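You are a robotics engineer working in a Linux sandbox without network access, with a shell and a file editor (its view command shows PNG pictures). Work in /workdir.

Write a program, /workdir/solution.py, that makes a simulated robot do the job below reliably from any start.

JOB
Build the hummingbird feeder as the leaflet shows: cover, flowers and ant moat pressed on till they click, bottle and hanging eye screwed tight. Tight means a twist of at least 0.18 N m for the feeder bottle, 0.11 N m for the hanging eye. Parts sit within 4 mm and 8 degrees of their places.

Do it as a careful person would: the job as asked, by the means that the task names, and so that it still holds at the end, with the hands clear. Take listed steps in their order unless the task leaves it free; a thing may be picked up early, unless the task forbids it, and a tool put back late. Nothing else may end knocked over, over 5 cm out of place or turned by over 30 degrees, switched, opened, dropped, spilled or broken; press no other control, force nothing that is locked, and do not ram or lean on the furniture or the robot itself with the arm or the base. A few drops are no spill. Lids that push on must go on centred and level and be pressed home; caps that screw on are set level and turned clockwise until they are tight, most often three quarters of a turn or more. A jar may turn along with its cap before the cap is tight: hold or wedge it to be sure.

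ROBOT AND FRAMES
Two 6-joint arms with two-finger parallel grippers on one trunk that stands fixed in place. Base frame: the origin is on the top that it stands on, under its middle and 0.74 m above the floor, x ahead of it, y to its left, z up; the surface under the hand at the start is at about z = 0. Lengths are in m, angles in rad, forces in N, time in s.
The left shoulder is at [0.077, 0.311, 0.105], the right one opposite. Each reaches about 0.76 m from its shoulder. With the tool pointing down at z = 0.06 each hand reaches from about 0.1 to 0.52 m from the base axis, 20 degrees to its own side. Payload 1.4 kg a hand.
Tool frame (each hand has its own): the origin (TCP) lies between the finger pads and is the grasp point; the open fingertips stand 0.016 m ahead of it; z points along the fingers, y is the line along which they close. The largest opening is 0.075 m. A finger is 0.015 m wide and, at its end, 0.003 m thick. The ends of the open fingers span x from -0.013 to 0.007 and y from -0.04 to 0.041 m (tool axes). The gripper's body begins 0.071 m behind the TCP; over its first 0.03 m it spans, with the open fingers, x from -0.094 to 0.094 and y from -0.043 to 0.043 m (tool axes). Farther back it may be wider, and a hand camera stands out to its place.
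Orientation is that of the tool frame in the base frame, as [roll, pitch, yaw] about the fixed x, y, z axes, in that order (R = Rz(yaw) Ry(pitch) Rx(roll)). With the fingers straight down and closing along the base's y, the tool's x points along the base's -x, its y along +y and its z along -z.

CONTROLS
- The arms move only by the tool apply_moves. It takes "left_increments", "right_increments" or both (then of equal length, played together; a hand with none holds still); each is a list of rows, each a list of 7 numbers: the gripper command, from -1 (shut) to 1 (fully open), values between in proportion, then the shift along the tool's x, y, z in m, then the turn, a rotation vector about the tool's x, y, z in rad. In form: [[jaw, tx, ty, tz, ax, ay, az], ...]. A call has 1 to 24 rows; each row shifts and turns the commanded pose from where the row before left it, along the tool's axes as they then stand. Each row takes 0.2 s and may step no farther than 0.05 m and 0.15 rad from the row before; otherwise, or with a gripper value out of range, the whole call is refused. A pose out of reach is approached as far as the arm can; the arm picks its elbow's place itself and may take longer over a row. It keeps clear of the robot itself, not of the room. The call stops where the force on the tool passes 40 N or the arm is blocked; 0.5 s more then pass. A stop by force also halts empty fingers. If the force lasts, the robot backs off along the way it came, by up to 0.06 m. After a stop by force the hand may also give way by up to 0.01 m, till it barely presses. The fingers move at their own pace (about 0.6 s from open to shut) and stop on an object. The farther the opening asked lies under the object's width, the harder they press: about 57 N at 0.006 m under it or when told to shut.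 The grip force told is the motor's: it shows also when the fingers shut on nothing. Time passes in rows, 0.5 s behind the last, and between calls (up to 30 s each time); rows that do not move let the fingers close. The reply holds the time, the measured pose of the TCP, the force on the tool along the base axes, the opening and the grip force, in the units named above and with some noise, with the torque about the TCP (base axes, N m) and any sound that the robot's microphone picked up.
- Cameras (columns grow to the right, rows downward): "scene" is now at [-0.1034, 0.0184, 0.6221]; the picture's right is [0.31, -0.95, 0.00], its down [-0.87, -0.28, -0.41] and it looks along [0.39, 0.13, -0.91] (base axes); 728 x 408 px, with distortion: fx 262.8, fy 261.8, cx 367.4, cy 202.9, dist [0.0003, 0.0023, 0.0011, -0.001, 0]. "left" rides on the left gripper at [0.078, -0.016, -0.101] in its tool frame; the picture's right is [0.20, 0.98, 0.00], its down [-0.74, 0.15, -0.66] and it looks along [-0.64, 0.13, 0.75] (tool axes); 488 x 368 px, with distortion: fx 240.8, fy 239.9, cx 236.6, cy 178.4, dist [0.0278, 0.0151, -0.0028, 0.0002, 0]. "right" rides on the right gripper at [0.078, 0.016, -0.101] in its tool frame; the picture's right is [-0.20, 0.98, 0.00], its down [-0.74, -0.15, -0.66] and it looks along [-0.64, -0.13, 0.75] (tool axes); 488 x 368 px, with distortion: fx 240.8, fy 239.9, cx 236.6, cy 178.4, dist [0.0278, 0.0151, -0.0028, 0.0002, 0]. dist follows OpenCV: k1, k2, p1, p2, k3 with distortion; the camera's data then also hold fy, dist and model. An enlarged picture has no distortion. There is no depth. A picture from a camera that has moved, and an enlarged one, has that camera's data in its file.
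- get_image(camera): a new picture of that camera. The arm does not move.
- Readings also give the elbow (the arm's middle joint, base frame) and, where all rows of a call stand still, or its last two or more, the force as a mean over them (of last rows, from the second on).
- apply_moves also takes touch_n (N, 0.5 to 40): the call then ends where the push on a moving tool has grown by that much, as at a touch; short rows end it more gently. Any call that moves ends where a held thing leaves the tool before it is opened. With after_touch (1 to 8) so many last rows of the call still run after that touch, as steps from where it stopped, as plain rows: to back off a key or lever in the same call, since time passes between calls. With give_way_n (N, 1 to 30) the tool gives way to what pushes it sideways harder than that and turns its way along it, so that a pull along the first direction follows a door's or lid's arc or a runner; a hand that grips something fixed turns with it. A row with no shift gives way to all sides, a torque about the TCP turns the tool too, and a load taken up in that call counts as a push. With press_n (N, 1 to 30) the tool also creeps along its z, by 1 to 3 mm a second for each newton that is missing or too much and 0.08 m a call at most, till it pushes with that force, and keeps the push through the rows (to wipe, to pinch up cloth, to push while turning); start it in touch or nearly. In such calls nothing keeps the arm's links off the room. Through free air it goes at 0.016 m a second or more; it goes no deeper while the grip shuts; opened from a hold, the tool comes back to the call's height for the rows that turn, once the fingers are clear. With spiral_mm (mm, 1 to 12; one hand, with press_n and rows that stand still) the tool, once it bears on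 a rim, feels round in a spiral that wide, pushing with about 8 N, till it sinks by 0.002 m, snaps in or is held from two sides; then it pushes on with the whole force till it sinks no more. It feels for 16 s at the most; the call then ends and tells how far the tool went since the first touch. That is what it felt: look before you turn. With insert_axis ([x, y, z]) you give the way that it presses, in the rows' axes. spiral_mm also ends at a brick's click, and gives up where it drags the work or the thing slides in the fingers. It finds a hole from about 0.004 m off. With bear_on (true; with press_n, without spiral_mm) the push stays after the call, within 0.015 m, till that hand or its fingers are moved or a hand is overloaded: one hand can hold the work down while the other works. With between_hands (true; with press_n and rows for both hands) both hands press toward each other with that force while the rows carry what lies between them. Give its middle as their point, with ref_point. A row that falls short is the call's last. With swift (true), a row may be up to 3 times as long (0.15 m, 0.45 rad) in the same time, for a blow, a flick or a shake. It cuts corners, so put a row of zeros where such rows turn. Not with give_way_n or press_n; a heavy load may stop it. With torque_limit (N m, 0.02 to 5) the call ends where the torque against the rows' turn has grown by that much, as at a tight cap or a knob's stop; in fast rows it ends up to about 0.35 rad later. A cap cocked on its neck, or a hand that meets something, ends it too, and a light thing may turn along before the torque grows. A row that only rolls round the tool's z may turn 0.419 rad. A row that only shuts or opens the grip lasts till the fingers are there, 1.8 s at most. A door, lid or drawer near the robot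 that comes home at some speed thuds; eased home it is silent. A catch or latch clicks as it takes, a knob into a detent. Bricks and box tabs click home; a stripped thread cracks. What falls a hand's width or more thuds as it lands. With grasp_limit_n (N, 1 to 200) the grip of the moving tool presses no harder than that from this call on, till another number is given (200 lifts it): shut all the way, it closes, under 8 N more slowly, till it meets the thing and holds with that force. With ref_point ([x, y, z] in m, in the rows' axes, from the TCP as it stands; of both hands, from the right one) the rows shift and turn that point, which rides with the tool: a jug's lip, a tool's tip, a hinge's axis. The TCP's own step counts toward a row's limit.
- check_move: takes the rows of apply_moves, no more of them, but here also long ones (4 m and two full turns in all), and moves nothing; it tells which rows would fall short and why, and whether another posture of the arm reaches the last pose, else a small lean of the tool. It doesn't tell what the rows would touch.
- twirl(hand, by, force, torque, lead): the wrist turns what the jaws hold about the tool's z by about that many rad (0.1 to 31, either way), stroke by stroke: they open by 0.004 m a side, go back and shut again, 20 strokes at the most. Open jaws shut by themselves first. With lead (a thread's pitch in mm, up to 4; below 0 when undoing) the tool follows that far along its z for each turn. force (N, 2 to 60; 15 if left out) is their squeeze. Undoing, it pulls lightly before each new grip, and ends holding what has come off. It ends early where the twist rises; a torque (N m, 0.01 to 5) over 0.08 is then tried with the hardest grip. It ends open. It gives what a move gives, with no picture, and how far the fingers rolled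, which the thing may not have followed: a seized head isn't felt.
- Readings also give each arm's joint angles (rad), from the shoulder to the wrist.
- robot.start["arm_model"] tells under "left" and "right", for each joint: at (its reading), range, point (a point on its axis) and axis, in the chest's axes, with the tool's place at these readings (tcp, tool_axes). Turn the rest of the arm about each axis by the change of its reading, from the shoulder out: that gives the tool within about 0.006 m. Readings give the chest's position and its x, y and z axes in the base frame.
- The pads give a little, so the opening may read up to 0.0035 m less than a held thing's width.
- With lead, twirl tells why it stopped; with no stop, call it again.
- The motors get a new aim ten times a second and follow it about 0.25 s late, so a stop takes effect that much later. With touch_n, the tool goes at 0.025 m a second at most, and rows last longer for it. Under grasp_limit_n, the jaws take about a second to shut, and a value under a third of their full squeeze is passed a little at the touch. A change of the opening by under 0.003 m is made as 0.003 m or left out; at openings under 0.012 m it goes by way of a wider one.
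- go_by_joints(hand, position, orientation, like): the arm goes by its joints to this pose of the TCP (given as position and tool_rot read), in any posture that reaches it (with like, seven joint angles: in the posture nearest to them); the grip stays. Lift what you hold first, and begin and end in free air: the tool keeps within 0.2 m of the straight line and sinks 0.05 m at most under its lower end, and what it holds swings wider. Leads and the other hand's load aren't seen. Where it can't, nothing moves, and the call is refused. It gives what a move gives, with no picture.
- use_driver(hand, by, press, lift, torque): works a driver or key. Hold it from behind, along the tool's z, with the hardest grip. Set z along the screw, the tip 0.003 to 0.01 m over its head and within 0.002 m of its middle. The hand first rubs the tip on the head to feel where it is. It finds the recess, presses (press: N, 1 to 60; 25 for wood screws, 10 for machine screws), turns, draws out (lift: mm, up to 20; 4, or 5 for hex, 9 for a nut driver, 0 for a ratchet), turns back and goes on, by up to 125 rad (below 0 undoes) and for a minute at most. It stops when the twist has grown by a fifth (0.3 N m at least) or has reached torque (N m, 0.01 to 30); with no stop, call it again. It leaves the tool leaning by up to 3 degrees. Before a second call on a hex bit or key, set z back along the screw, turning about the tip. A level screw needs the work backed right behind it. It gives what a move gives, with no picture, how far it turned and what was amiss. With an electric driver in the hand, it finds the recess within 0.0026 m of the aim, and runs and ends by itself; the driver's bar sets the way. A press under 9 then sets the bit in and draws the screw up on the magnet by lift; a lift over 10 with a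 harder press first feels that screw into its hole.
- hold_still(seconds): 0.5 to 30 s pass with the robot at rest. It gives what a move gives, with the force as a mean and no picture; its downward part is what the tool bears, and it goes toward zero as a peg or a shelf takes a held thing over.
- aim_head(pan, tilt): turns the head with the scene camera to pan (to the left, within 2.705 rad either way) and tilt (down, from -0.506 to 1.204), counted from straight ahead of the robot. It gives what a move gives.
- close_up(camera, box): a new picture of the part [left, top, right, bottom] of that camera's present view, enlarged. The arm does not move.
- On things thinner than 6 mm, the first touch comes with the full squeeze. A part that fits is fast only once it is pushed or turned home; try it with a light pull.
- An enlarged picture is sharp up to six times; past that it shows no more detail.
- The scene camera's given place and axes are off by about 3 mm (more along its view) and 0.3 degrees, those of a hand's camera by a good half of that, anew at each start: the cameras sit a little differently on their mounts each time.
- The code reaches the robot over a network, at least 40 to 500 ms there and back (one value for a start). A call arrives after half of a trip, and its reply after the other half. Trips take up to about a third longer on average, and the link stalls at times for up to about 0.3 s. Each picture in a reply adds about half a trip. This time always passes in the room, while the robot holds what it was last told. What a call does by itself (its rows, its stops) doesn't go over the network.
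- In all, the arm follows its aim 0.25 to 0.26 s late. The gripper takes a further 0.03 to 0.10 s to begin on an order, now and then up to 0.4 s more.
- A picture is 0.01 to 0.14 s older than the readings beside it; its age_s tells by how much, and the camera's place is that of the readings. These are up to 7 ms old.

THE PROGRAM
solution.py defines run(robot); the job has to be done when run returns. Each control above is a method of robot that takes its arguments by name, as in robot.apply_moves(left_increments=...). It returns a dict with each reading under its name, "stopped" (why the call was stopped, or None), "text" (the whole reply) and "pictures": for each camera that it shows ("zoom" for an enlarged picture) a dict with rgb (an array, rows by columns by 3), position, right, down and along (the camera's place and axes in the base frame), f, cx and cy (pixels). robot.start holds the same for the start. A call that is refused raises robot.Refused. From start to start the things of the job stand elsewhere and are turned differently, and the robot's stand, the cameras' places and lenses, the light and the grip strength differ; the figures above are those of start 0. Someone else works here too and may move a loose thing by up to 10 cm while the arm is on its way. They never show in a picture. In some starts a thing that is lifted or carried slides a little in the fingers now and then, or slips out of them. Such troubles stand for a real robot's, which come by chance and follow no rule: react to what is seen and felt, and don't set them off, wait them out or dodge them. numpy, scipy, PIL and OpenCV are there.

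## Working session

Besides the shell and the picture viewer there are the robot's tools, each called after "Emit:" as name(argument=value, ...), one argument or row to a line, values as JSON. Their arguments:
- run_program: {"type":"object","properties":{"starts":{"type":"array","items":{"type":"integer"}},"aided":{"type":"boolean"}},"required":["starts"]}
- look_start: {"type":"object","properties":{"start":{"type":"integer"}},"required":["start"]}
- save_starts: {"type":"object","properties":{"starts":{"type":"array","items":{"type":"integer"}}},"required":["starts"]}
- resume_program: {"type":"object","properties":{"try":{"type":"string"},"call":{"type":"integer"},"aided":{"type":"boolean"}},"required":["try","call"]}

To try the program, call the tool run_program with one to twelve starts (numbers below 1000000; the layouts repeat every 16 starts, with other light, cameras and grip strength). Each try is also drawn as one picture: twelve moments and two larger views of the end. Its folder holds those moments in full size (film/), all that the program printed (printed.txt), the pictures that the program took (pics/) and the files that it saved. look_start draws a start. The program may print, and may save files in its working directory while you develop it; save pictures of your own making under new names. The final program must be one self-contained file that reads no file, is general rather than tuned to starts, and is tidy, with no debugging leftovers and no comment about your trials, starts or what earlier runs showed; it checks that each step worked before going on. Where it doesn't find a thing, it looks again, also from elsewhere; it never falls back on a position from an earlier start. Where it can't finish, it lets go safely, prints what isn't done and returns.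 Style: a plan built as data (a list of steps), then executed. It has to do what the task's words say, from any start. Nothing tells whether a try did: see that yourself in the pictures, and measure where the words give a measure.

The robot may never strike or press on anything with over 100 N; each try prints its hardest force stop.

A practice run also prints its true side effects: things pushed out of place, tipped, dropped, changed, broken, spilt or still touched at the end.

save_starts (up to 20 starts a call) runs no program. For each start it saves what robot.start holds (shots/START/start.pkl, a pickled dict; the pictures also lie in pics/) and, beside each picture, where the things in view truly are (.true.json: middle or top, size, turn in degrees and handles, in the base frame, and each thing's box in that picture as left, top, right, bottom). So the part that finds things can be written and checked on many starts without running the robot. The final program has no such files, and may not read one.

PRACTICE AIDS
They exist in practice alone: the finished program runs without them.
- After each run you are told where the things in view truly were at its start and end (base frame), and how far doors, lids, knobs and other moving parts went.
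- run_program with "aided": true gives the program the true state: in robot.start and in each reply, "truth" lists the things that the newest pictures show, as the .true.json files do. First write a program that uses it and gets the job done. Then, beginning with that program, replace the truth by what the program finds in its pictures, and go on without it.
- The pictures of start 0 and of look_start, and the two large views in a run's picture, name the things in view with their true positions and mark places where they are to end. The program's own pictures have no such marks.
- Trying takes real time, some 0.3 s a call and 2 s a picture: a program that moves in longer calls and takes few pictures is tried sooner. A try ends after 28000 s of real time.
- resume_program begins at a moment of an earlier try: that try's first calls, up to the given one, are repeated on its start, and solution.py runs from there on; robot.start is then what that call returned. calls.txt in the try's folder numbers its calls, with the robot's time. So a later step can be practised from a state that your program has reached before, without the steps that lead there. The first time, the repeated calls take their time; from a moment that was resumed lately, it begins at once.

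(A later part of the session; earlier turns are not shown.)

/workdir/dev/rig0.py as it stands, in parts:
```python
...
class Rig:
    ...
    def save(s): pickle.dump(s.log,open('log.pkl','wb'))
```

View /workdir/tmp/blend048c_0.png

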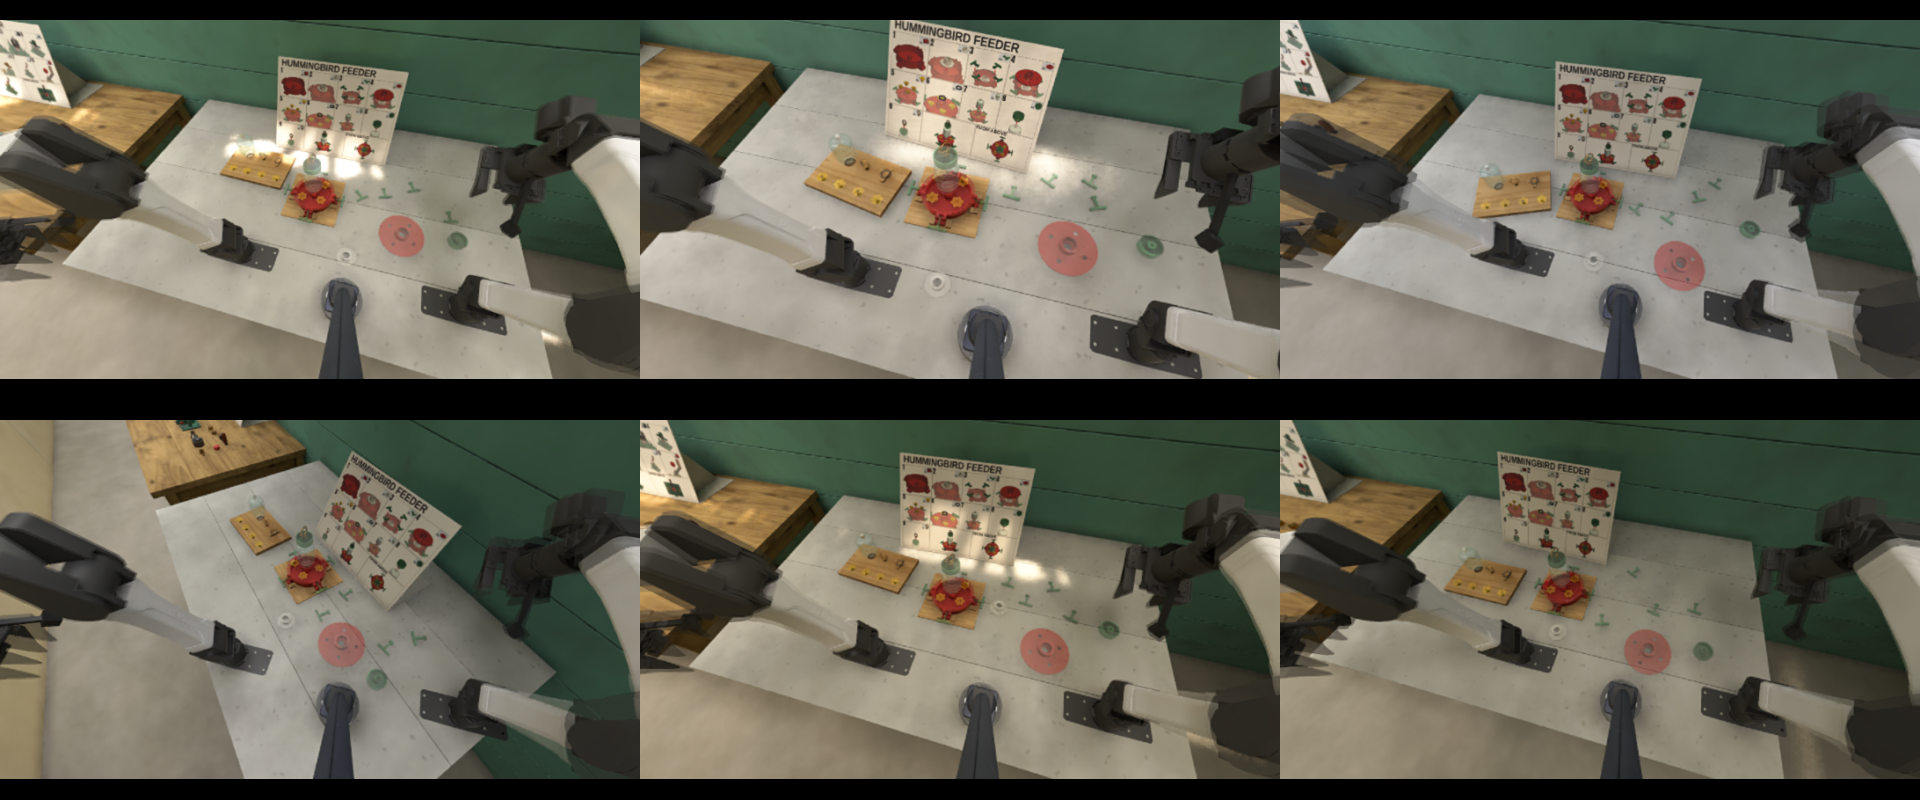

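View /workdir/tmp/blend048c_1.png

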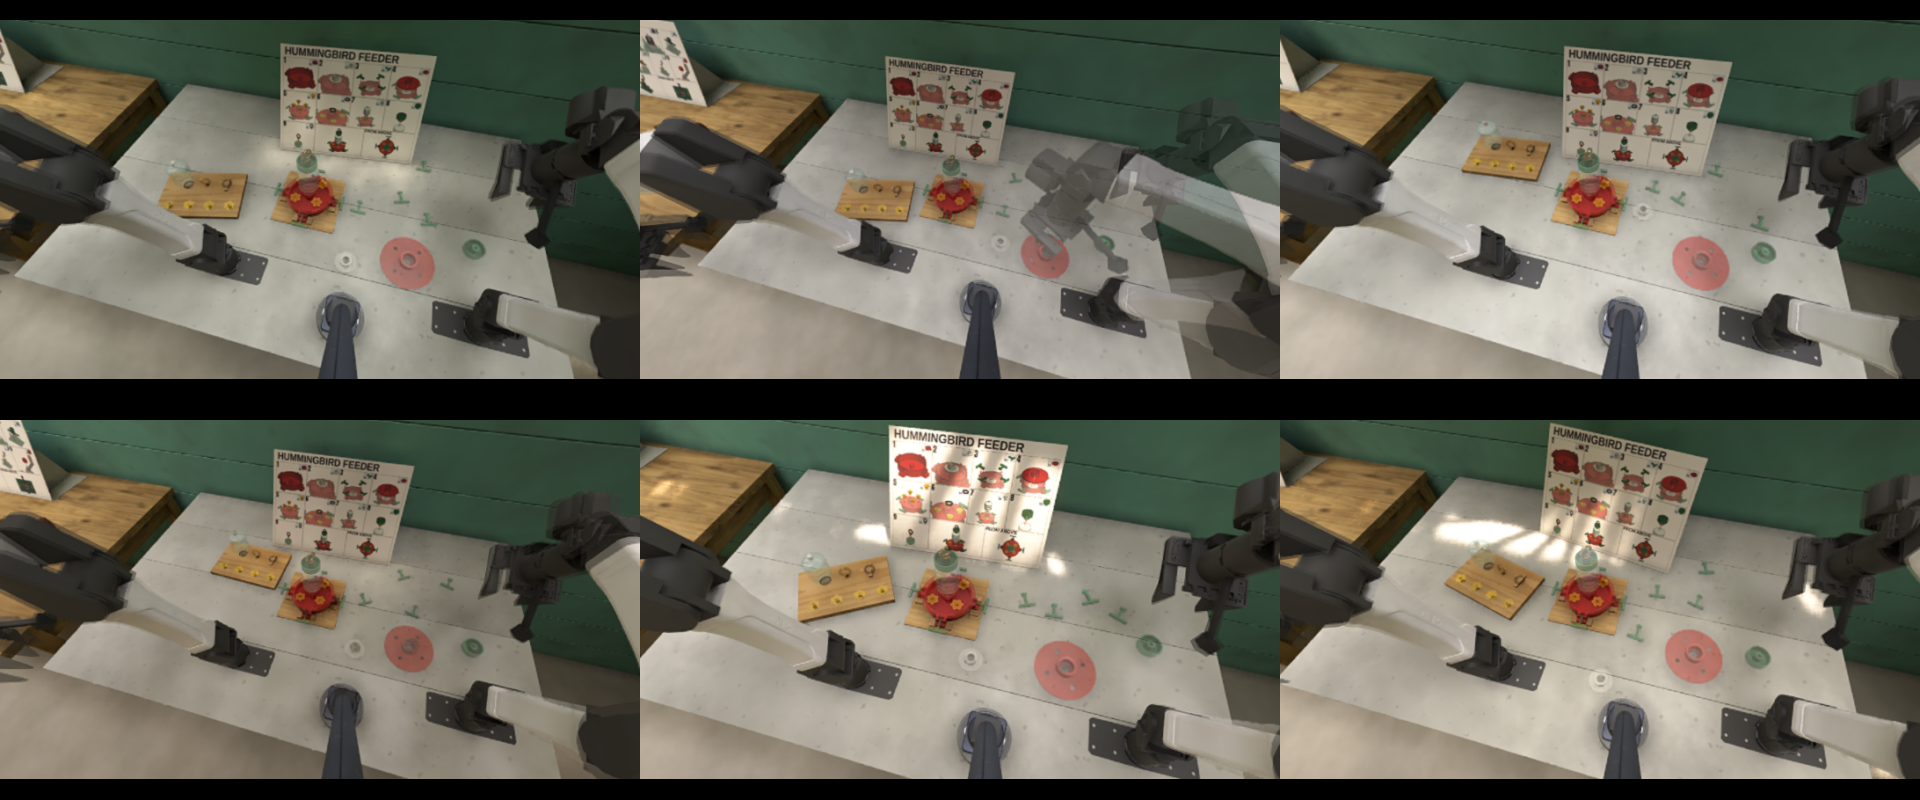

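```bash
cd /workdir && ls runs/048_start300/pics | head -8; ls runs/048_start300/pics | wc -l; for p in "300 149" "303 695" "305 140" "308 596" "311 194"; do set -- $p; echo "== $1"; awk -v c=$2 '$1>=c-28 && $1<=c+2 {printf "%s:%s:%s ", $1,$2,substr($4,1,2)}' runs/048_start$1/calls.txt; echo; ls runs/048_start$1/pics | wc -l;  ls runs/048_start$1/film | tr '\n' ' '; echo; done; grep -n "survey(" solution.py
```

```text
000_left.json
000_left.png
000_right.json
000_right.png
000_scene.json
000_scene.png
004_zoom.json
004_zoom.png
976
== 300
121:218.6:ap 122:220.4:ap 123:220.8:cl 124:221.3:cl 125:223.7:ap 126:224.0:cl 127:224.5:cl 128:227.4:ap 129:227.7:cl 130:228.2:cl 131:228.8:cl 132:229.4:cl 133:231.0:ap 134:232.5:ap 135:235.1:ap 136:235.5:cl 137:236.0:cl 138:242.3:ap 139:244.7:ap 140:249.6:ap 141:249.9:cl 142:250.6:cl 143:251.4:cl 144:252.5:cl 145:254.1:ap 146:255.5:ap 147:257.8:ap 148:262.6:ap 149:263.9:ai 150:264.2:cl 151:264.7:cl 
976
00_0s.png 01_50s.png 02_108s.png 03_178s.png 04_284s.png 05_452s.png 06_626s.png 07_818s.png 08_1008s.png 09_1239s.png 10_1526s.png 11_1875s.png 
== 303
667:992.4:ap 668:994.2:ap 669:995.5:ap 670:996.9:ap 671:1000.9:ap 672:1001.2:cl 673:1001.7:cl 674:1008.0:ap 675:1008.3:cl 676:1010.3:ap 677:1010.6:cl 678:1012.0:ap 679:1012.3:cl 680:1015.2:ap 681:1015.5:cl 682:1017.6:ap 683:1020.6:ap 684:1020.9:cl 685:1025.7:ap 686:1027.1:ap 687:1028.2:ap 688:1029.8:ap 689:1030.1:cl 690:1030.8:cl 691:1031.8:cl 692:1033.5:cl 693:1039.3:ap 694:1043.1:ap 695:1044.4:ai 696:1044.6:cl 697:1045.0:cl 
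984
00_0s.png 01_50s.png 02_102s.png 03_152s.png 04_249s.png 05_392s.png 06_602s.png 07_793s.png 08_985s.png 09_1163s.png 10_1437s.png 11_1746s.png 
== 305
112:208.6:ap 113:209.9:ap 114:211.1:ap 115:211.5:cl 116:212.1:cl 117:214.6:ap 118:215.0:cl 119:215.6:cl 120:218.7:ap 121:219.0:cl 122:219.6:cl 123:220.3:cl 124:220.9:cl 125:222.8:ap 126:224.3:ap 127:227.0:ap 128:227.4:cl 129:228.2:cl 130:234.4:ap 131:234.8:cl 132:235.5:cl 133:236.4:cl 134:237.7:cl 135:240.0:ap 136:241.5:ap 137:243.8:ap 138:249.9:ap 139:253.6:ap 140:255.0:ai 141:255.4:cl 142:255.9:cl 
894
00_0s.png 01_46s.png 02_104s.png 03_155s.png 04_250s.png 05_395s.png 06_611s.png 07_803s.png 08_989s.png 09_1159s.png 10_1436s.png 11_1712s.png 
== 308
568:769.6:ap 569:771.3:ap 570:773.3:ap 571:774.6:ap 572:776.0:ap 573:778.4:ap 574:778.6:cl 575:779.0:cl 576:785.4:ap 577:787.3:ap 578:787.5:cl 579:789.9:ap 580:790.1:cl 581:792.8:ap 582:794.0:ap 583:797.3:ap 584:797.6:cl 585:802.8:ap 586:804.1:ap 587:805.3:ap 588:806.8:ap 589:807.7:ap 590:808.0:cl 591:808.5:cl 592:809.4:cl 593:810.8:cl 594:817.4:ap 595:819.8:ap 596:821.0:ai 597:821.3:cl 598:821.6:cl 
992
00_0s.png 01_45s.png 02_98s.png 03_169s.png 04_267s.png 05_410s.png 06_571s.png 07_745s.png 08_919s.png 09_1138s.png 10_1402s.png 11_1690s.png 
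== 311
166:274.3:cl 167:274.7:cl 168:276.0:ap 169:276.2:cl 170:276.6:cl 171:278.8:ap 172:279.0:cl 173:279.3:cl 174:281.9:ap 175:282.1:cl 176:282.5:cl 177:283.0:cl 178:283.4:cl 179:284.9:ap 180:286.2:ap 181:288.6:ap 182:288.9:cl 183:289.3:cl 184:294.7:ap 185:294.9:cl 186:295.4:cl 187:296.1:cl 188:297.1:cl 189:298.5:ap 190:299.9:ap 191:302.0:ap 192:307.9:ap 193:311.8:ap 194:313.0:ai 195:313.2:cl 196:313.6:cl 
1000
00_0s.png 01_51s.png 02_102s.png 03_173s.png 04_277s.png 05_428s.png 06_592s.png 07_769s.png 08_949s.png 09_1168s.png 10_1438s.png 11_1763s.png 
1513:    def survey(self, after_fall=False):
1584:        self.survey()
2332:            self.survey(after_fall=dropped or afresh)
```

```bash
cd /workdir && ls runs/048_start300/pics | grep png | tr '\n' ' ' | cut -c1-2500; echo; ls runs/048_start303/pics | grep png | tail -5; cat runs/048_start300/pics/004_zoom.json; echo; sed -n 2285,2422p solution.py
```

```text
000_left.png 000_right.png 000_scene.png 004_zoom.png 005_zoom.png 006_zoom.png 007_zoom.png 008_zoom.png 009_zoom.png 011_zoom.png 012_zoom.png 013_zoom.png 014_zoom.png 016_zoom.png 017_zoom.png 018_zoom.png 019_zoom.png 020_zoom.png 028_zoom.png 029_zoom.png 030_zoom.png 031_zoom.png 032_zoom.png 033_zoom.png 034_zoom.png 035_zoom.png 037_zoom.png 038_zoom.png 039_zoom.png 040_zoom.png 042_zoom.png 043_zoom.png 045_zoom.png 046_zoom.png 047_zoom.png 048_zoom.png 050_zoom.png 051_zoom.png 052_zoom.png 053_zoom.png 054_zoom.png 055_zoom.png 056_zoom.png 057_zoom.png 058_zoom.png 060_zoom.png 061_zoom.png 062_zoom.png 063_zoom.png 064_zoom.png 065_zoom.png 066_zoom.png 067_zoom.png 070_zoom.png 071_zoom.png 075_zoom.png 076_zoom.png 080_zoom.png 081_zoom.png 085_zoom.png 086_zoom.png 090_zoom.png 091_zoom.png 094_zoom.png 095_zoom.png 1002_zoom.png 1003_zoom.png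 1009_zoom.png 1010_zoom.png 1013_zoom.png 1014_zoom.png 101_zoom.png 1020_zoom.png 1021_zoom.png 1024_zoom.png 1025_zoom.png 102_zoom.png 1031_zoom.png 1032_zoom.png 1036_zoom.png 1039_zoom.png 1040_zoom.png 1047_zoom.png 1048_zoom.png 1051_zoom.png 1052_zoom.png 1058_zoom.png 1059_zoom.png 1062_zoom.png 1063_zoom.png 1069_zoom.png 106_zoom.png 1070_zoom.png 1074_zoom.png 1077_zoom.png 1078_zoom.png 107_zoom.png 1084_zoom.png 1085_zoom.png 1088_zoom.png 1089_zoom.png 1095_zoom.png 1096_zoom.png 1099_zoom.png 1100_zoom.png 1106_zoom.png 1107_zoom.png 1110_zoom.png 1111_zoom.png 1117_zoom.png 1118_zoom.png 111_zoom.png 1121_zoom.png 1124_zoom.png 1125_zoom.png 112_zoom.png 1131_zoom.png 1132_zoom.png 1135_zoom.png 1136_zoom.png 1143_zoom.png 1144_zoom.png 1147_zoom.png 1148_zoom.png 115_zoom.png 116_zoom.png 1180_zoom.png 1181_zoom.png 1184_zoom.png 1185_zoom.png 119_zoom.png 120_zoom.png 1212_zoom.png 1213_zoom.png 1216_zoom.png 1217_zoom.png 123_zoom.png 124_zoom.png 1252_zoom.png 1253_zoom.png 1255_zoom.png 1258_zoom.png 1259_zoom.png 1279_zoom.png 1280_zoom.png 131_zoom.png 133_zoom.png 137_zoom.png 139_zoom.png 140_zoom.png 142_zoom.png 143_zoom.png 150_zoom.png 151_zoom.png 153_zoom.png 154_zoom.png 157_zoom.png 158_zoom.png 159_zoom.png 160_zoom.png 164_zoom.png 165_zoom.png 170_zoom.png 171_zoom.png 172_zoom.png 173_zoom.png 180_zoom.png 181_zoom.png 182_zoom.png 183_zoom.png 184_zoom.png 185_zoom.png 186_zoom.png 187_zoom.png 188_zoom.png 189_zoom.png 190_zoom.png 192_zoom.png 193_zoom.png 194_zoom.png 195_zoom.png 196_zoom.png 197_zoom.png 198_zoom.png 199_zoom.png 200_zoom.png 201_zoom.png

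985_zoom.png
988_zoom.png
989_zoom.png
996_zoom.png
997_zoom.png
{"position": [-0.09, 0.0244, 0.6372], "right": [0.3298, -0.9441, 0.0], "down": [-0.7538, -0.2633, -0.602], "along": [0.5683, 0.1985, -0.7985], "f": 599.7, "cx": -72.5, "cy": -71.5, "age_s": 0.034}

    def trace_fall(self, arm, seat):
        """Look for a load that has slipped out: in its seat, and then straight below."""
        thing = arm.load
        self.release(arm, None, arm.hold.opening)
        T, entry = thing.pose, thing.kind.entry
        if norm(seat.offset(thing)[:2]) < 8 * MM:
            part_way_in = raised(seat.nearest(thing), entry * MM / 4)
            thing.place(seat.host, inv(seat.host.pose) @ part_way_in, deviations(1, entry / 4, 3, 4))
        else:
            at_home = norm((thing.centre - thing.home)[:2]) < 20 * MM
            height = thing.kind.rest * MM if at_home else self.ground(thing, thing.centre)
            thing.place(None, raised(T, height - thing.bottom(T)), deviations(2, 2, 3, 8))
        self.get_clear(arm)
        with suppress(Failure):
            self.locate(arm, thing)

    def let_go(self, arm, seat):
        """Leave the load where it is safe: in its seat if it has got that far, else on the table."""
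        thing = arm.load
        if seat.contains(thing):
            self.release(arm, seat.host, arm.hold.opening)
            self.withdraw(arm, thing)
        else:
            self.put_aside(arm)

    def recover(self, seat, afresh):
        """After a failure, bring the hands into the clear and find what is missing. A hand keeps its
        load, unless the part is to be taken afresh."""
        for arm in self.arms:
            self.relax(arm)
            self.stop_steadying(arm)
        dropped = False
        for arm in self.arms:
            if arm.load:
                self.squeeze(arm, SOFT_SQUEEZE if arm.gentle else FULL_SQUEEZE)
                if not self.feels_load(arm):
                    self.trace_fall(arm, seat)
                    dropped = True
                elif not self.look_around(arm.camera, arm.load) or afresh:
                    self.let_go(arm, seat)
            else:
                self.get_clear(arm)
        for thing in self.missing():
            if thing.parent:
                self.hunt(thing)
        if self.missing():
            self.survey(after_fall=dropped or afresh)
        for thing in self.missing():
            self.hunt(thing)

    def carry_out(self, step):
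        host = self.all(step.host)[0]
        landmarks = tuple(thing for thing in self.things if thing.name == step.landmarks)
        seats, failures = [Seat(host, place, landmarks) for place in step.places], 0
        thing, self.seat = None, seats[0]
        while seats:
            try:
                if failures:
                    self.recover(self.seat, afresh=failures % 2 == 0)
                if not (thing and thing.found and not thing.fitted):
                    thing, self.seat = self.pair_off(step.part, seats)
                self.install(thing, self.seat, step)
                seats, failures = [seat for seat in seats if seat is not self.seat], 0
            except Failure as failure:
                failures += 1
                if failures == ATTEMPTS:
                    raise

    def finish(self):
        """Let go of everything and take the hands away."""
        for arm in self.arms:
            with suppress(Failure):
                self.stop_steadying(arm)
        for arm in self.arms:
            with suppress(Failure):
                if arm.load and self.feels_load(arm):
                    self.let_go(arm, self.seat)
            with suppress(Failure):
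                if arm.load:
                    self.release(arm)
                self.get_clear(arm)
                self.stand_aside(arm)


# --------------------------------------------------------------------------------------
# The plan
# --------------------------------------------------------------------------------------

@dataclass
class Step:
    """Parts of one kind go to their places on a host. twist: the reading (N m) at which a thread is
    tight; it includes the friction of the wrist and of a rubbing collar. steadied: the other hand
    holds the host meanwhile. landmarks: parts that show where a hidden host is."""
    part: str
    host: str
    places: list
    method: object
    twist: float = 0.0
    steadied: bool = False
    landmarks: str = ""

    @property
    def fastens(self):
        return self.method in (Assembly.snap_on, Assembly.screw_in)


def places(height, radius=0.0, count=1, phase=0.0):
    """Poses spaced evenly round a host's axis; lengths in millimetres."""
    return [spin(phase + 2 * np.pi * k / count) @ pose([radius * MM, 0, height * MM]) for k in range(count)]


# The cover is set a little anticlockwise, because tightening the bottle drags it clockwise.
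PLAN = [
    Step("valve", "dish", places(4), Assembly.let_down),
    Step("perch", "dish", places(11.8, 62.7, 4), Assembly.let_down),
    Step("cover", "dish", places(22.4, phase=3 * DEG), Assembly.snap_on, landmarks="perch"),
    Step("flower", "cover", places(2.6, 42, 4, np.pi / 4), Assembly.snap_on),
    Step("ring", "cover", places(10.2), Assembly.drop_in),
    Step("bottle", "cover", places(13), Assembly.screw_in, twist=0.45),
    Step("moat", "bottle", places(98.4), Assembly.snap_on),
    Step("eye", "moat", places(23), Assembly.screw_in, twist=0.53, steadied=True),
]


def run(robot):
    assembly, remaining = Assembly(robot), list(PLAN)
    try:
        assembly.prepare()
        while remaining:
            assembly.carry_out(remaining[0])
            remaining.pop(0)
    except (Failure, robot.Refused) as failure:
        print(f"Stopped: {failure}. Not done: {', '.join(step.part for step in remaining)}.")
    else:
        print("The feeder is built.")
    finally:
        assembly.finish()
```

```bash
cd /workdir && python3 - <<'E'
from PIL import Image, ImageDraw
import glob, re
for s,c in ((300,149),(303,695),(305,140),(308,596),(311,194)):
    d=f'runs/048_start{s}'
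    calls=[(int(l.split()[0]),l.split()[1]) for l in open(d+'/calls.txt') if 'close_up' in l]
    pics=sorted(glob.glob(d+'/pics/*_zoom.png'),key=lambda p:int(p.split('/')[-1].split('_')[0]))
    print(s,len(calls),len(pics))
    sel=[(k,p) for k,p in zip(calls,pics) if k[0]<c][-15:]
    out=Image.new('RGB',(380*5,300*3))
    for i,(k,p) in enumerate(sel):
        im=Image.open(p).convert('RGB'); im.thumbnail((380,300))
        ImageDraw.Draw(im).text((4,4),f'{s} call {k[0]} {k[1]}s',fill=(0,0,255))
        out.paste(im,((i%5)*380,(i//5)*300))
    out.save(f'tmp/resurvey_{s}.png')
E
```

```text
300 485 485
303 489 489
305 444 444
308 493 493
311 497 497
```

View /workdir/tmp/resurvey_300.png

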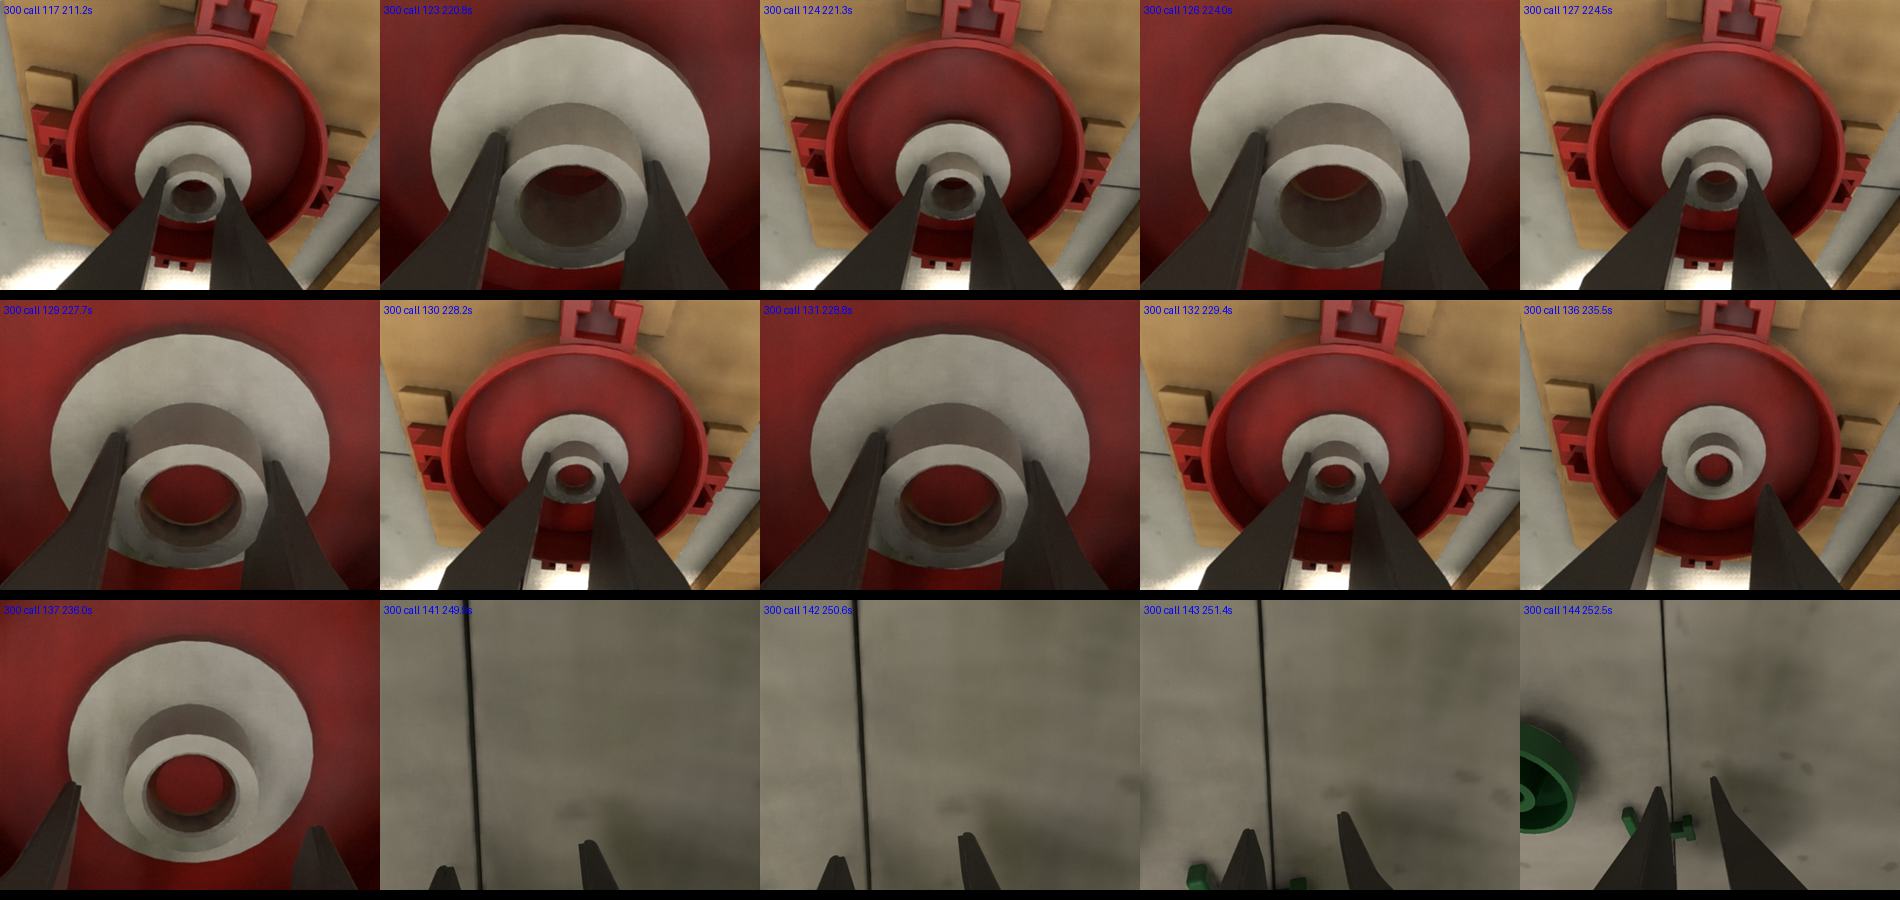

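View /workdir/tmp/resurvey_303.png

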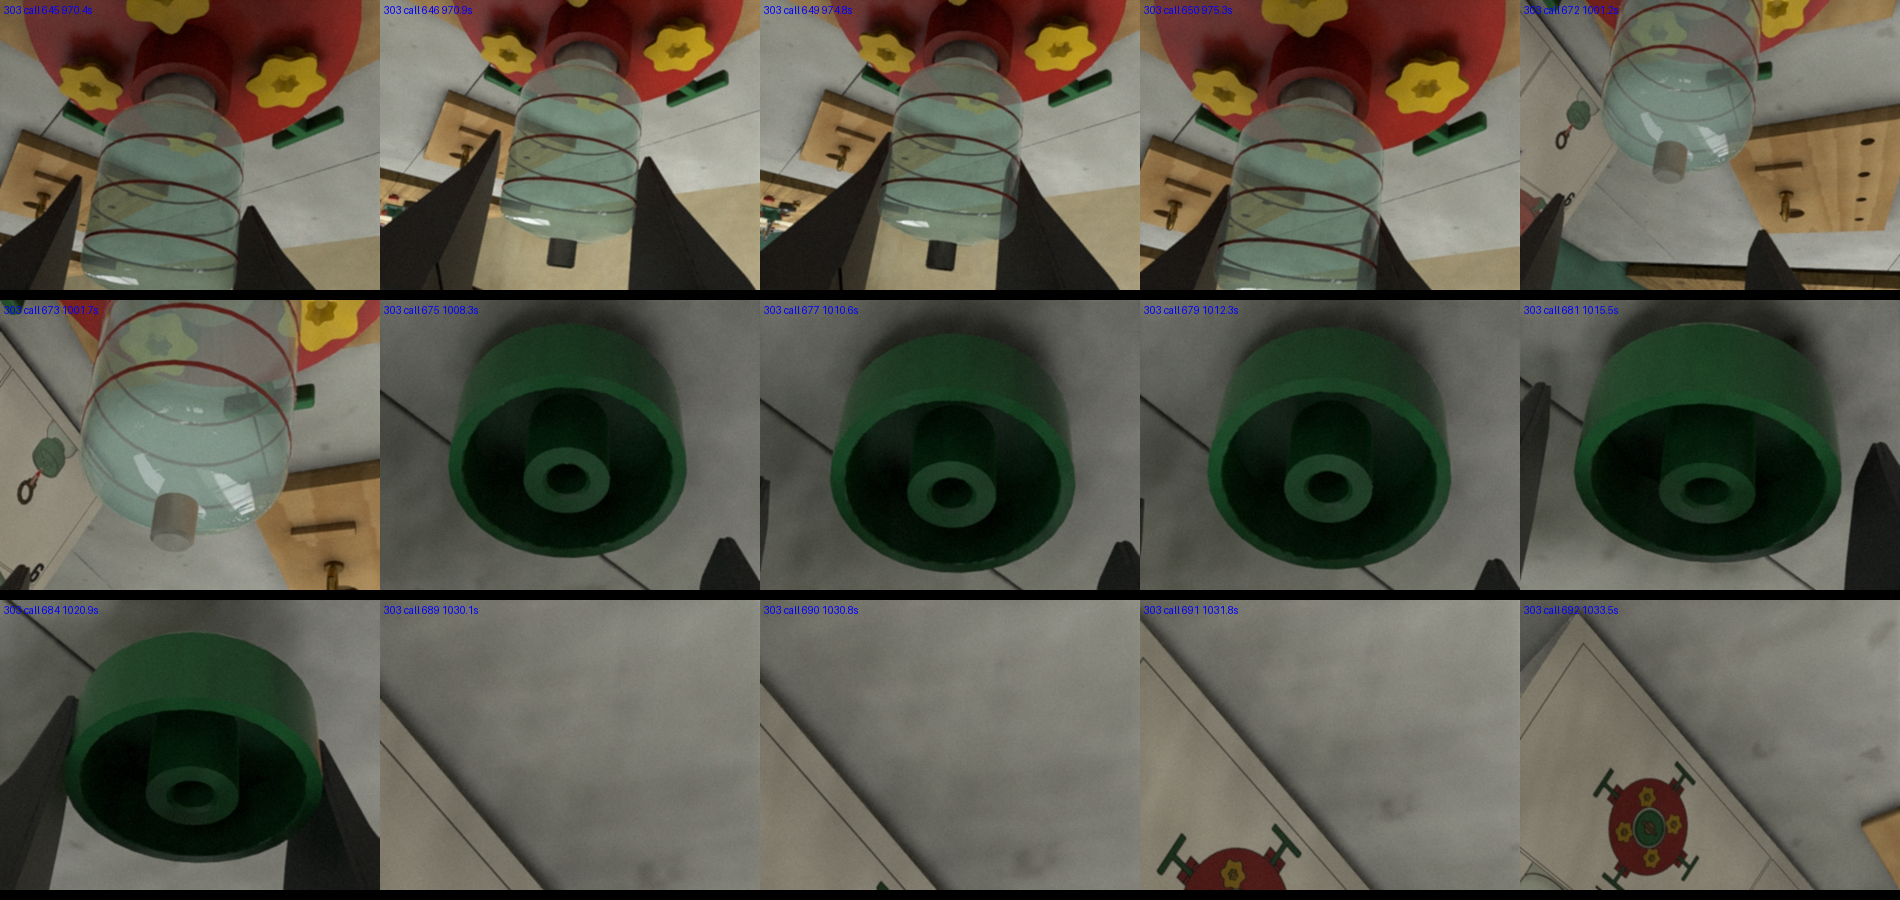

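View /workdir/tmp/resurvey_305.png

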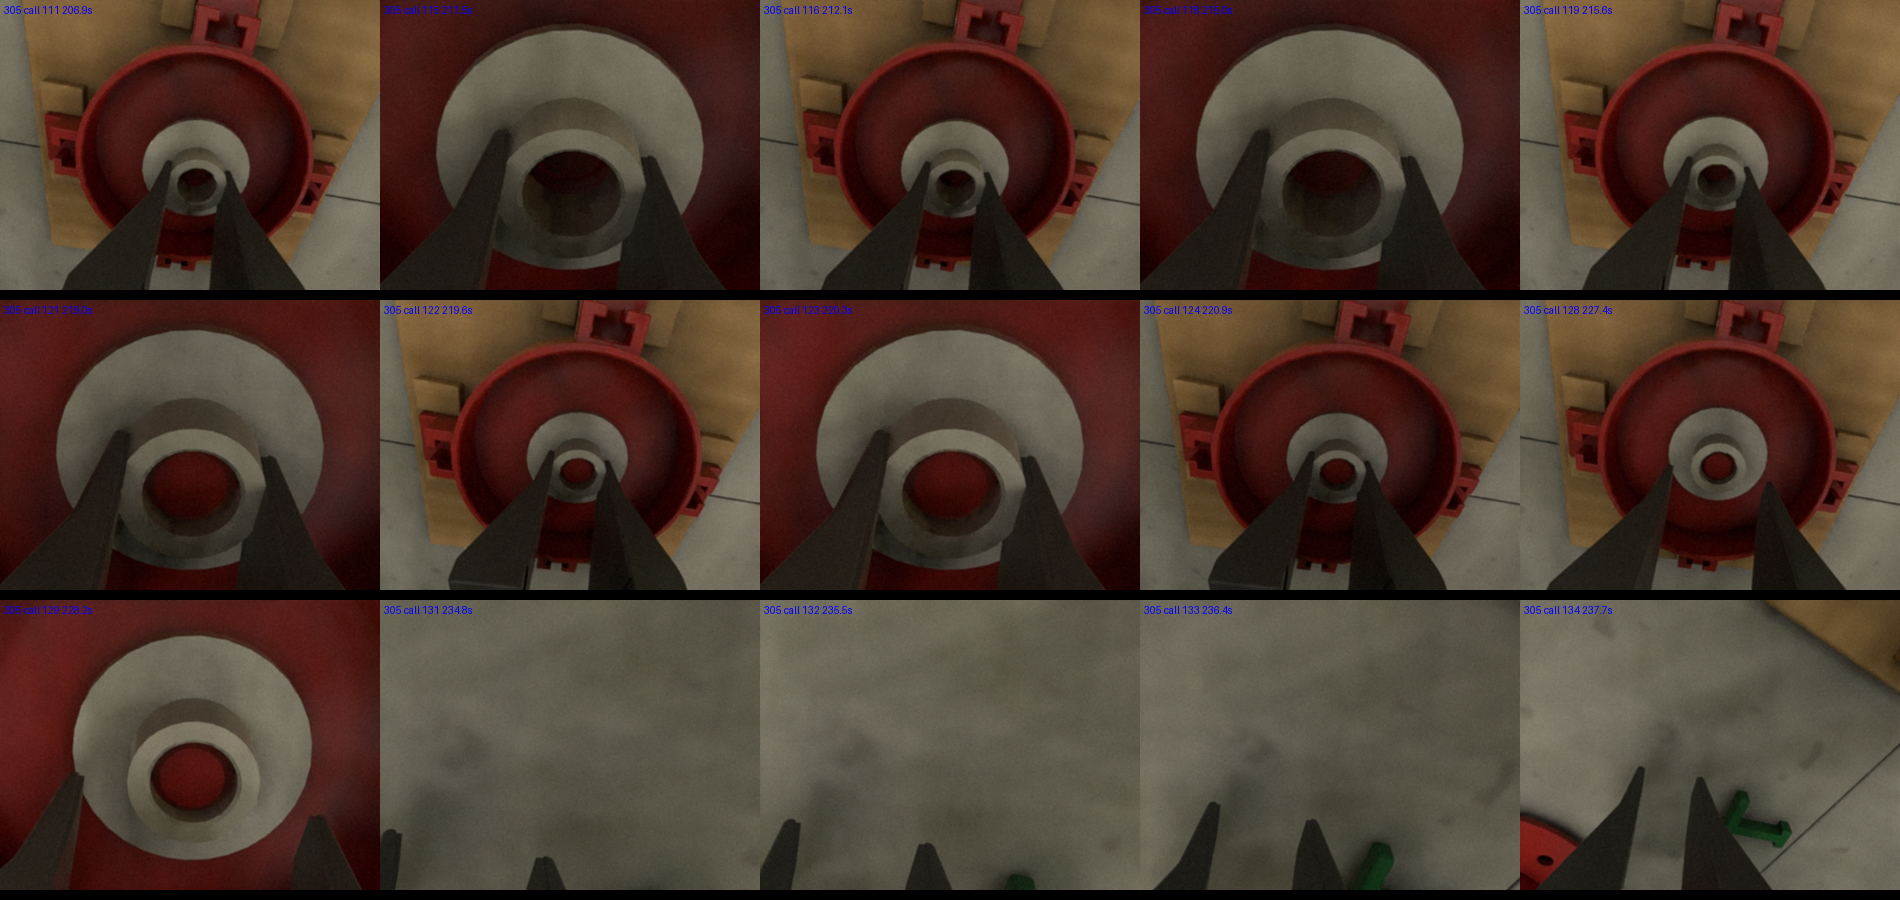

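View /workdir/tmp/resurvey_308.png

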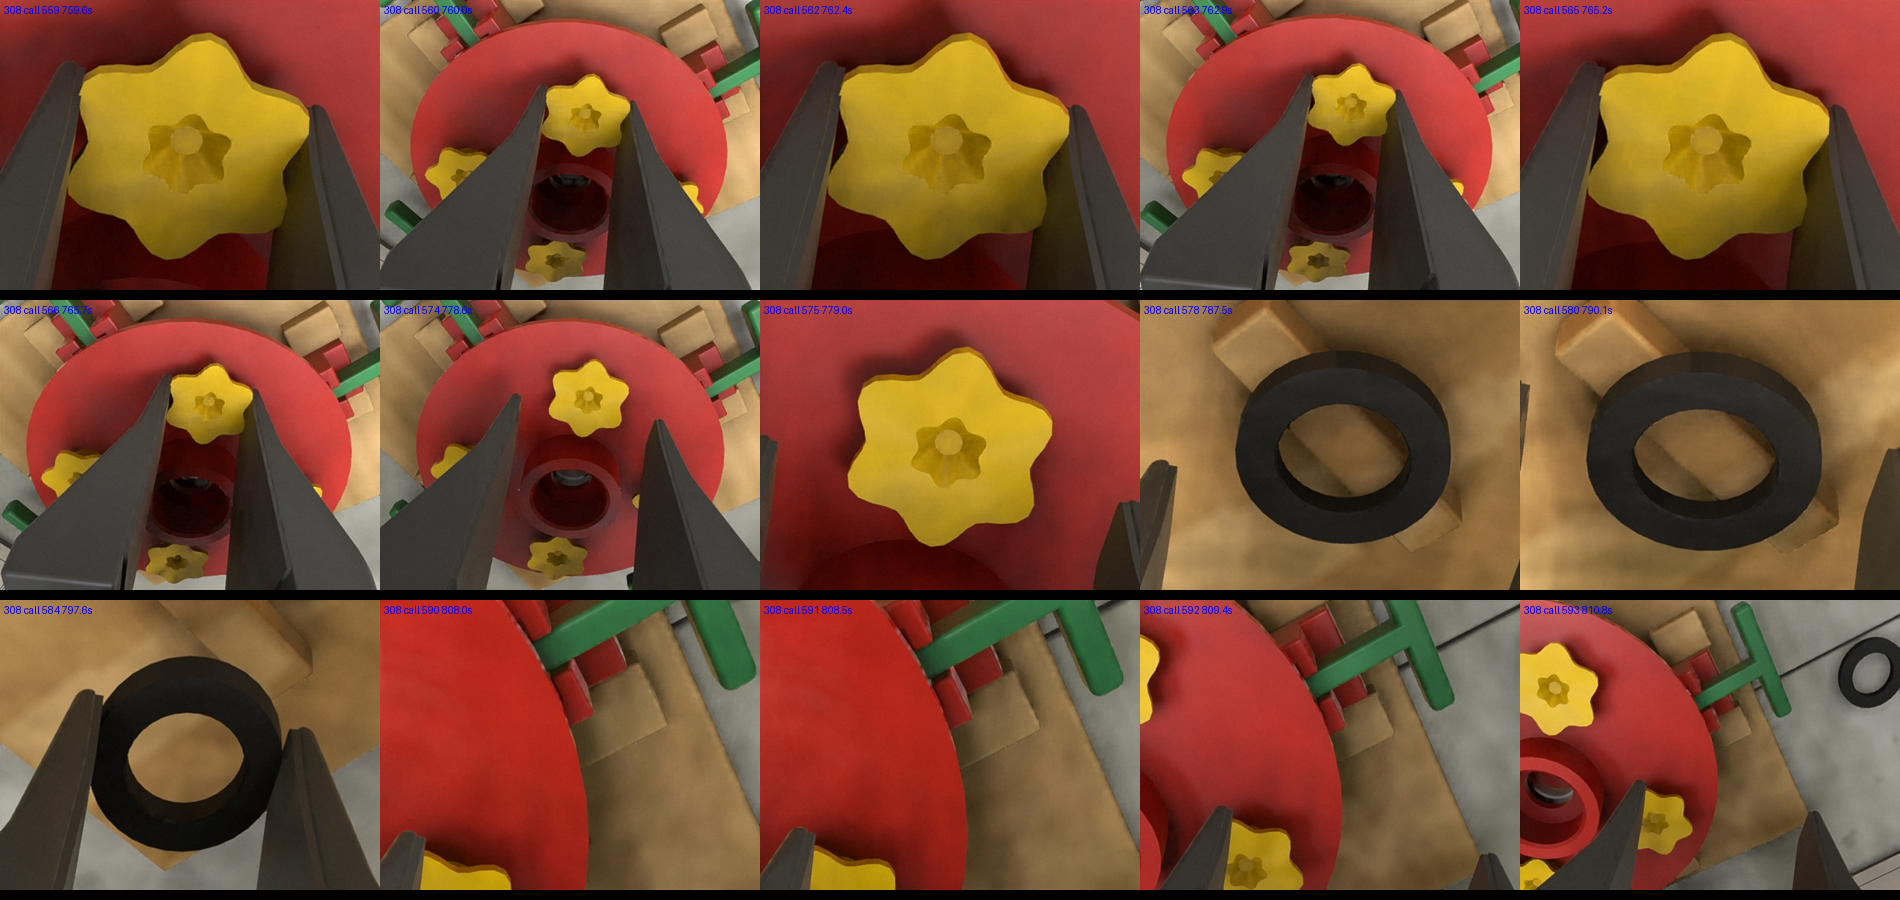

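View /workdir/tmp/resurvey_311.png

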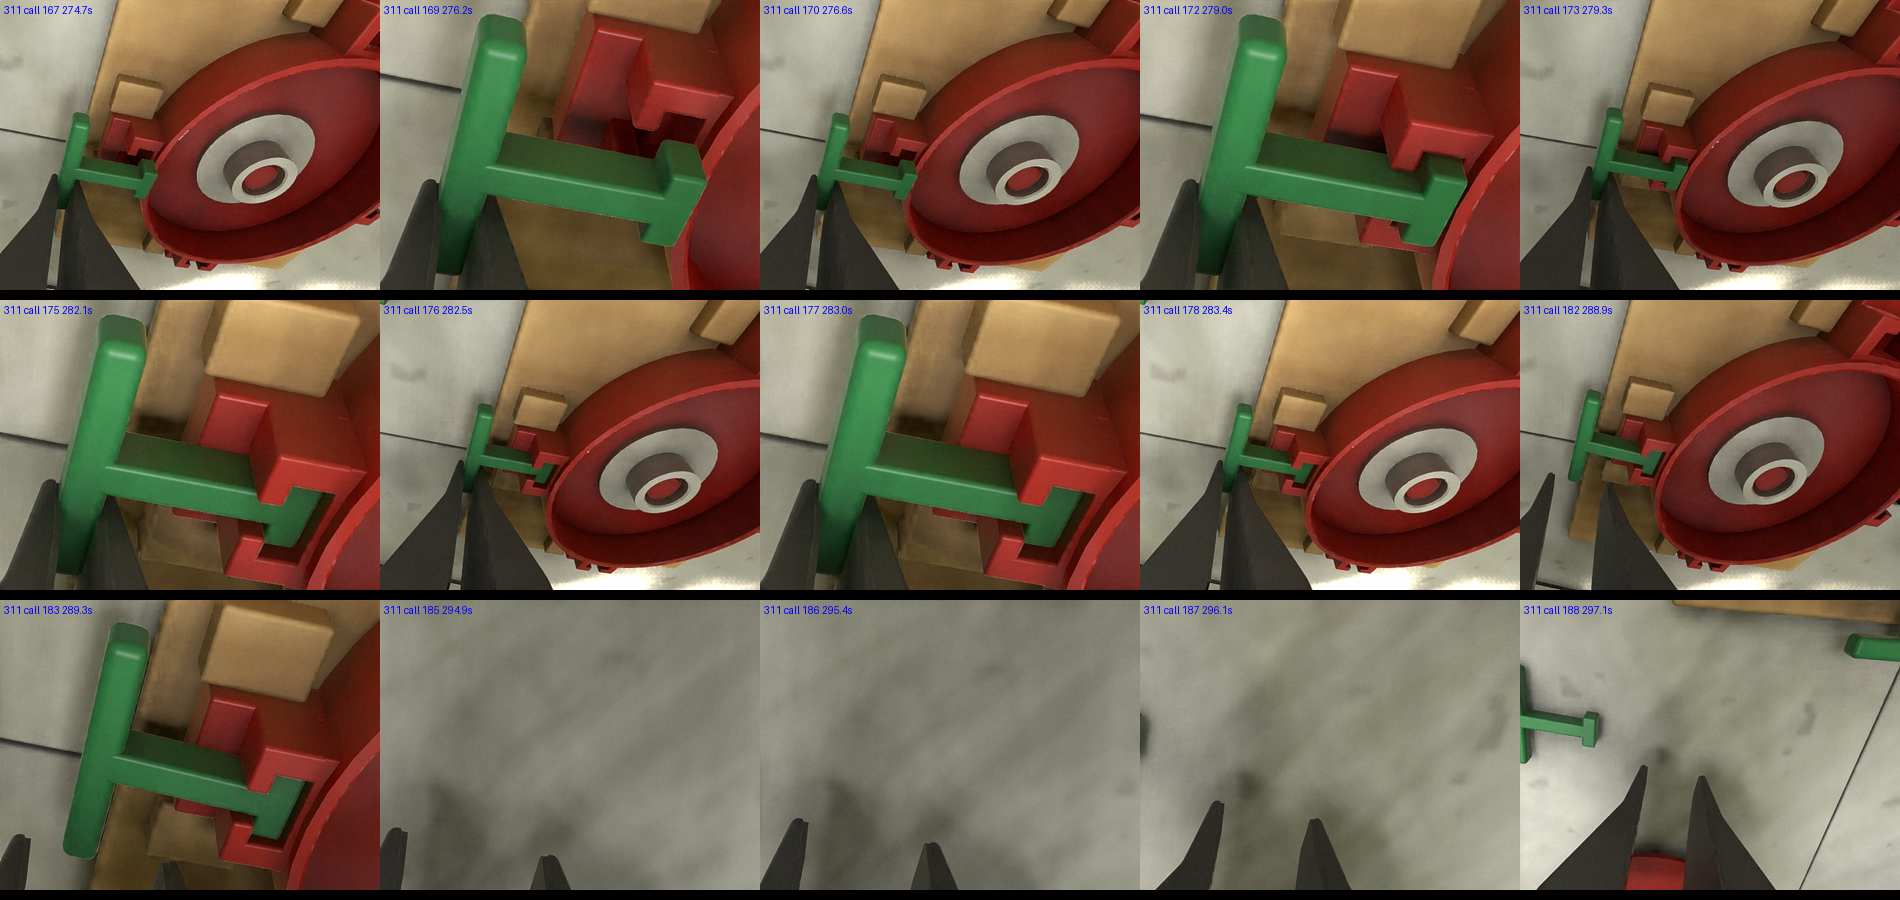

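```bash
cd /workdir && python3 - <<'E'
import glob, re, json, numpy as np
from PIL import Image, ImageDraw
for s in range(300,312):
    d=f'runs/048_start{s}'
    L=[l.split() for l in open(d+'/calls.txt')]
    seq=''.join({'apply_moves':'a','close_up':'c','aim_head':'H'}[l[3]] for l in L)
    pics=sorted(glob.glob(d+'/pics/*_zoom.png'),key=lambda p:int(p.split('/')[-1].split('_')[0]))
    idx={i:p for i,p in zip([i for i,ch in enumerate(seq) if ch=='c'],pics)}
    # first picture of each group of pictures that follows two or more moves, or a long move
    sel=[]
    for m in re.finditer(r'a+c+',seq):
        g=m.group(); na=g.count('a'); i=m.start()+na
        dt=float(L[i][1])-float(L[m.start()-1][1]) if m.start() else 0
        if (g.count('c')!=2 and na>=2) or (g.count('c')!=2 and dt>5):
            sel.append(i)
    print(s,len(sel))
    n=12; w,h=160,122
    out=Image.new('RGB',(w*n,h*((len(sel)+n-1)//n)))
    for k,i in enumerate(sel):
        im=Image.open(idx[i]).convert('RGB'); im.thumbnail((w,h))
        dr=ImageDraw.Draw(im); dr.rectangle((0,0,100,11),fill='white'); dr.text((1,0),f'{s} {i+1} {float(L[i][1]):.0f}s',fill=(0,0,255))
        out.paste(im,((k%n)*w,(k//n)*h))
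    out.save(f'tmp/picks_{s}.png')
for k in range(4):
    ims=[Image.open(f'tmp/picks_{s}.png') for s in range(300+3*k,303+3*k)]
    out=Image.new('RGB',(1920,sum(i.height+12 for i in ims)),'white'); y=0
    for i in ims: out.paste(i,(0,y)); y+=i.height+12
    out.save(f'tmp/picks048_{k}.png'); print(out.size)
E
```

```text
300 58
301 43
302 37
303 48
304 45
305 39
306 40
307 48
308 43
309 45
310 46
311 51
(1920, 1622)
(1920, 1500)
(1920, 1500)
(1920, 1622)
```

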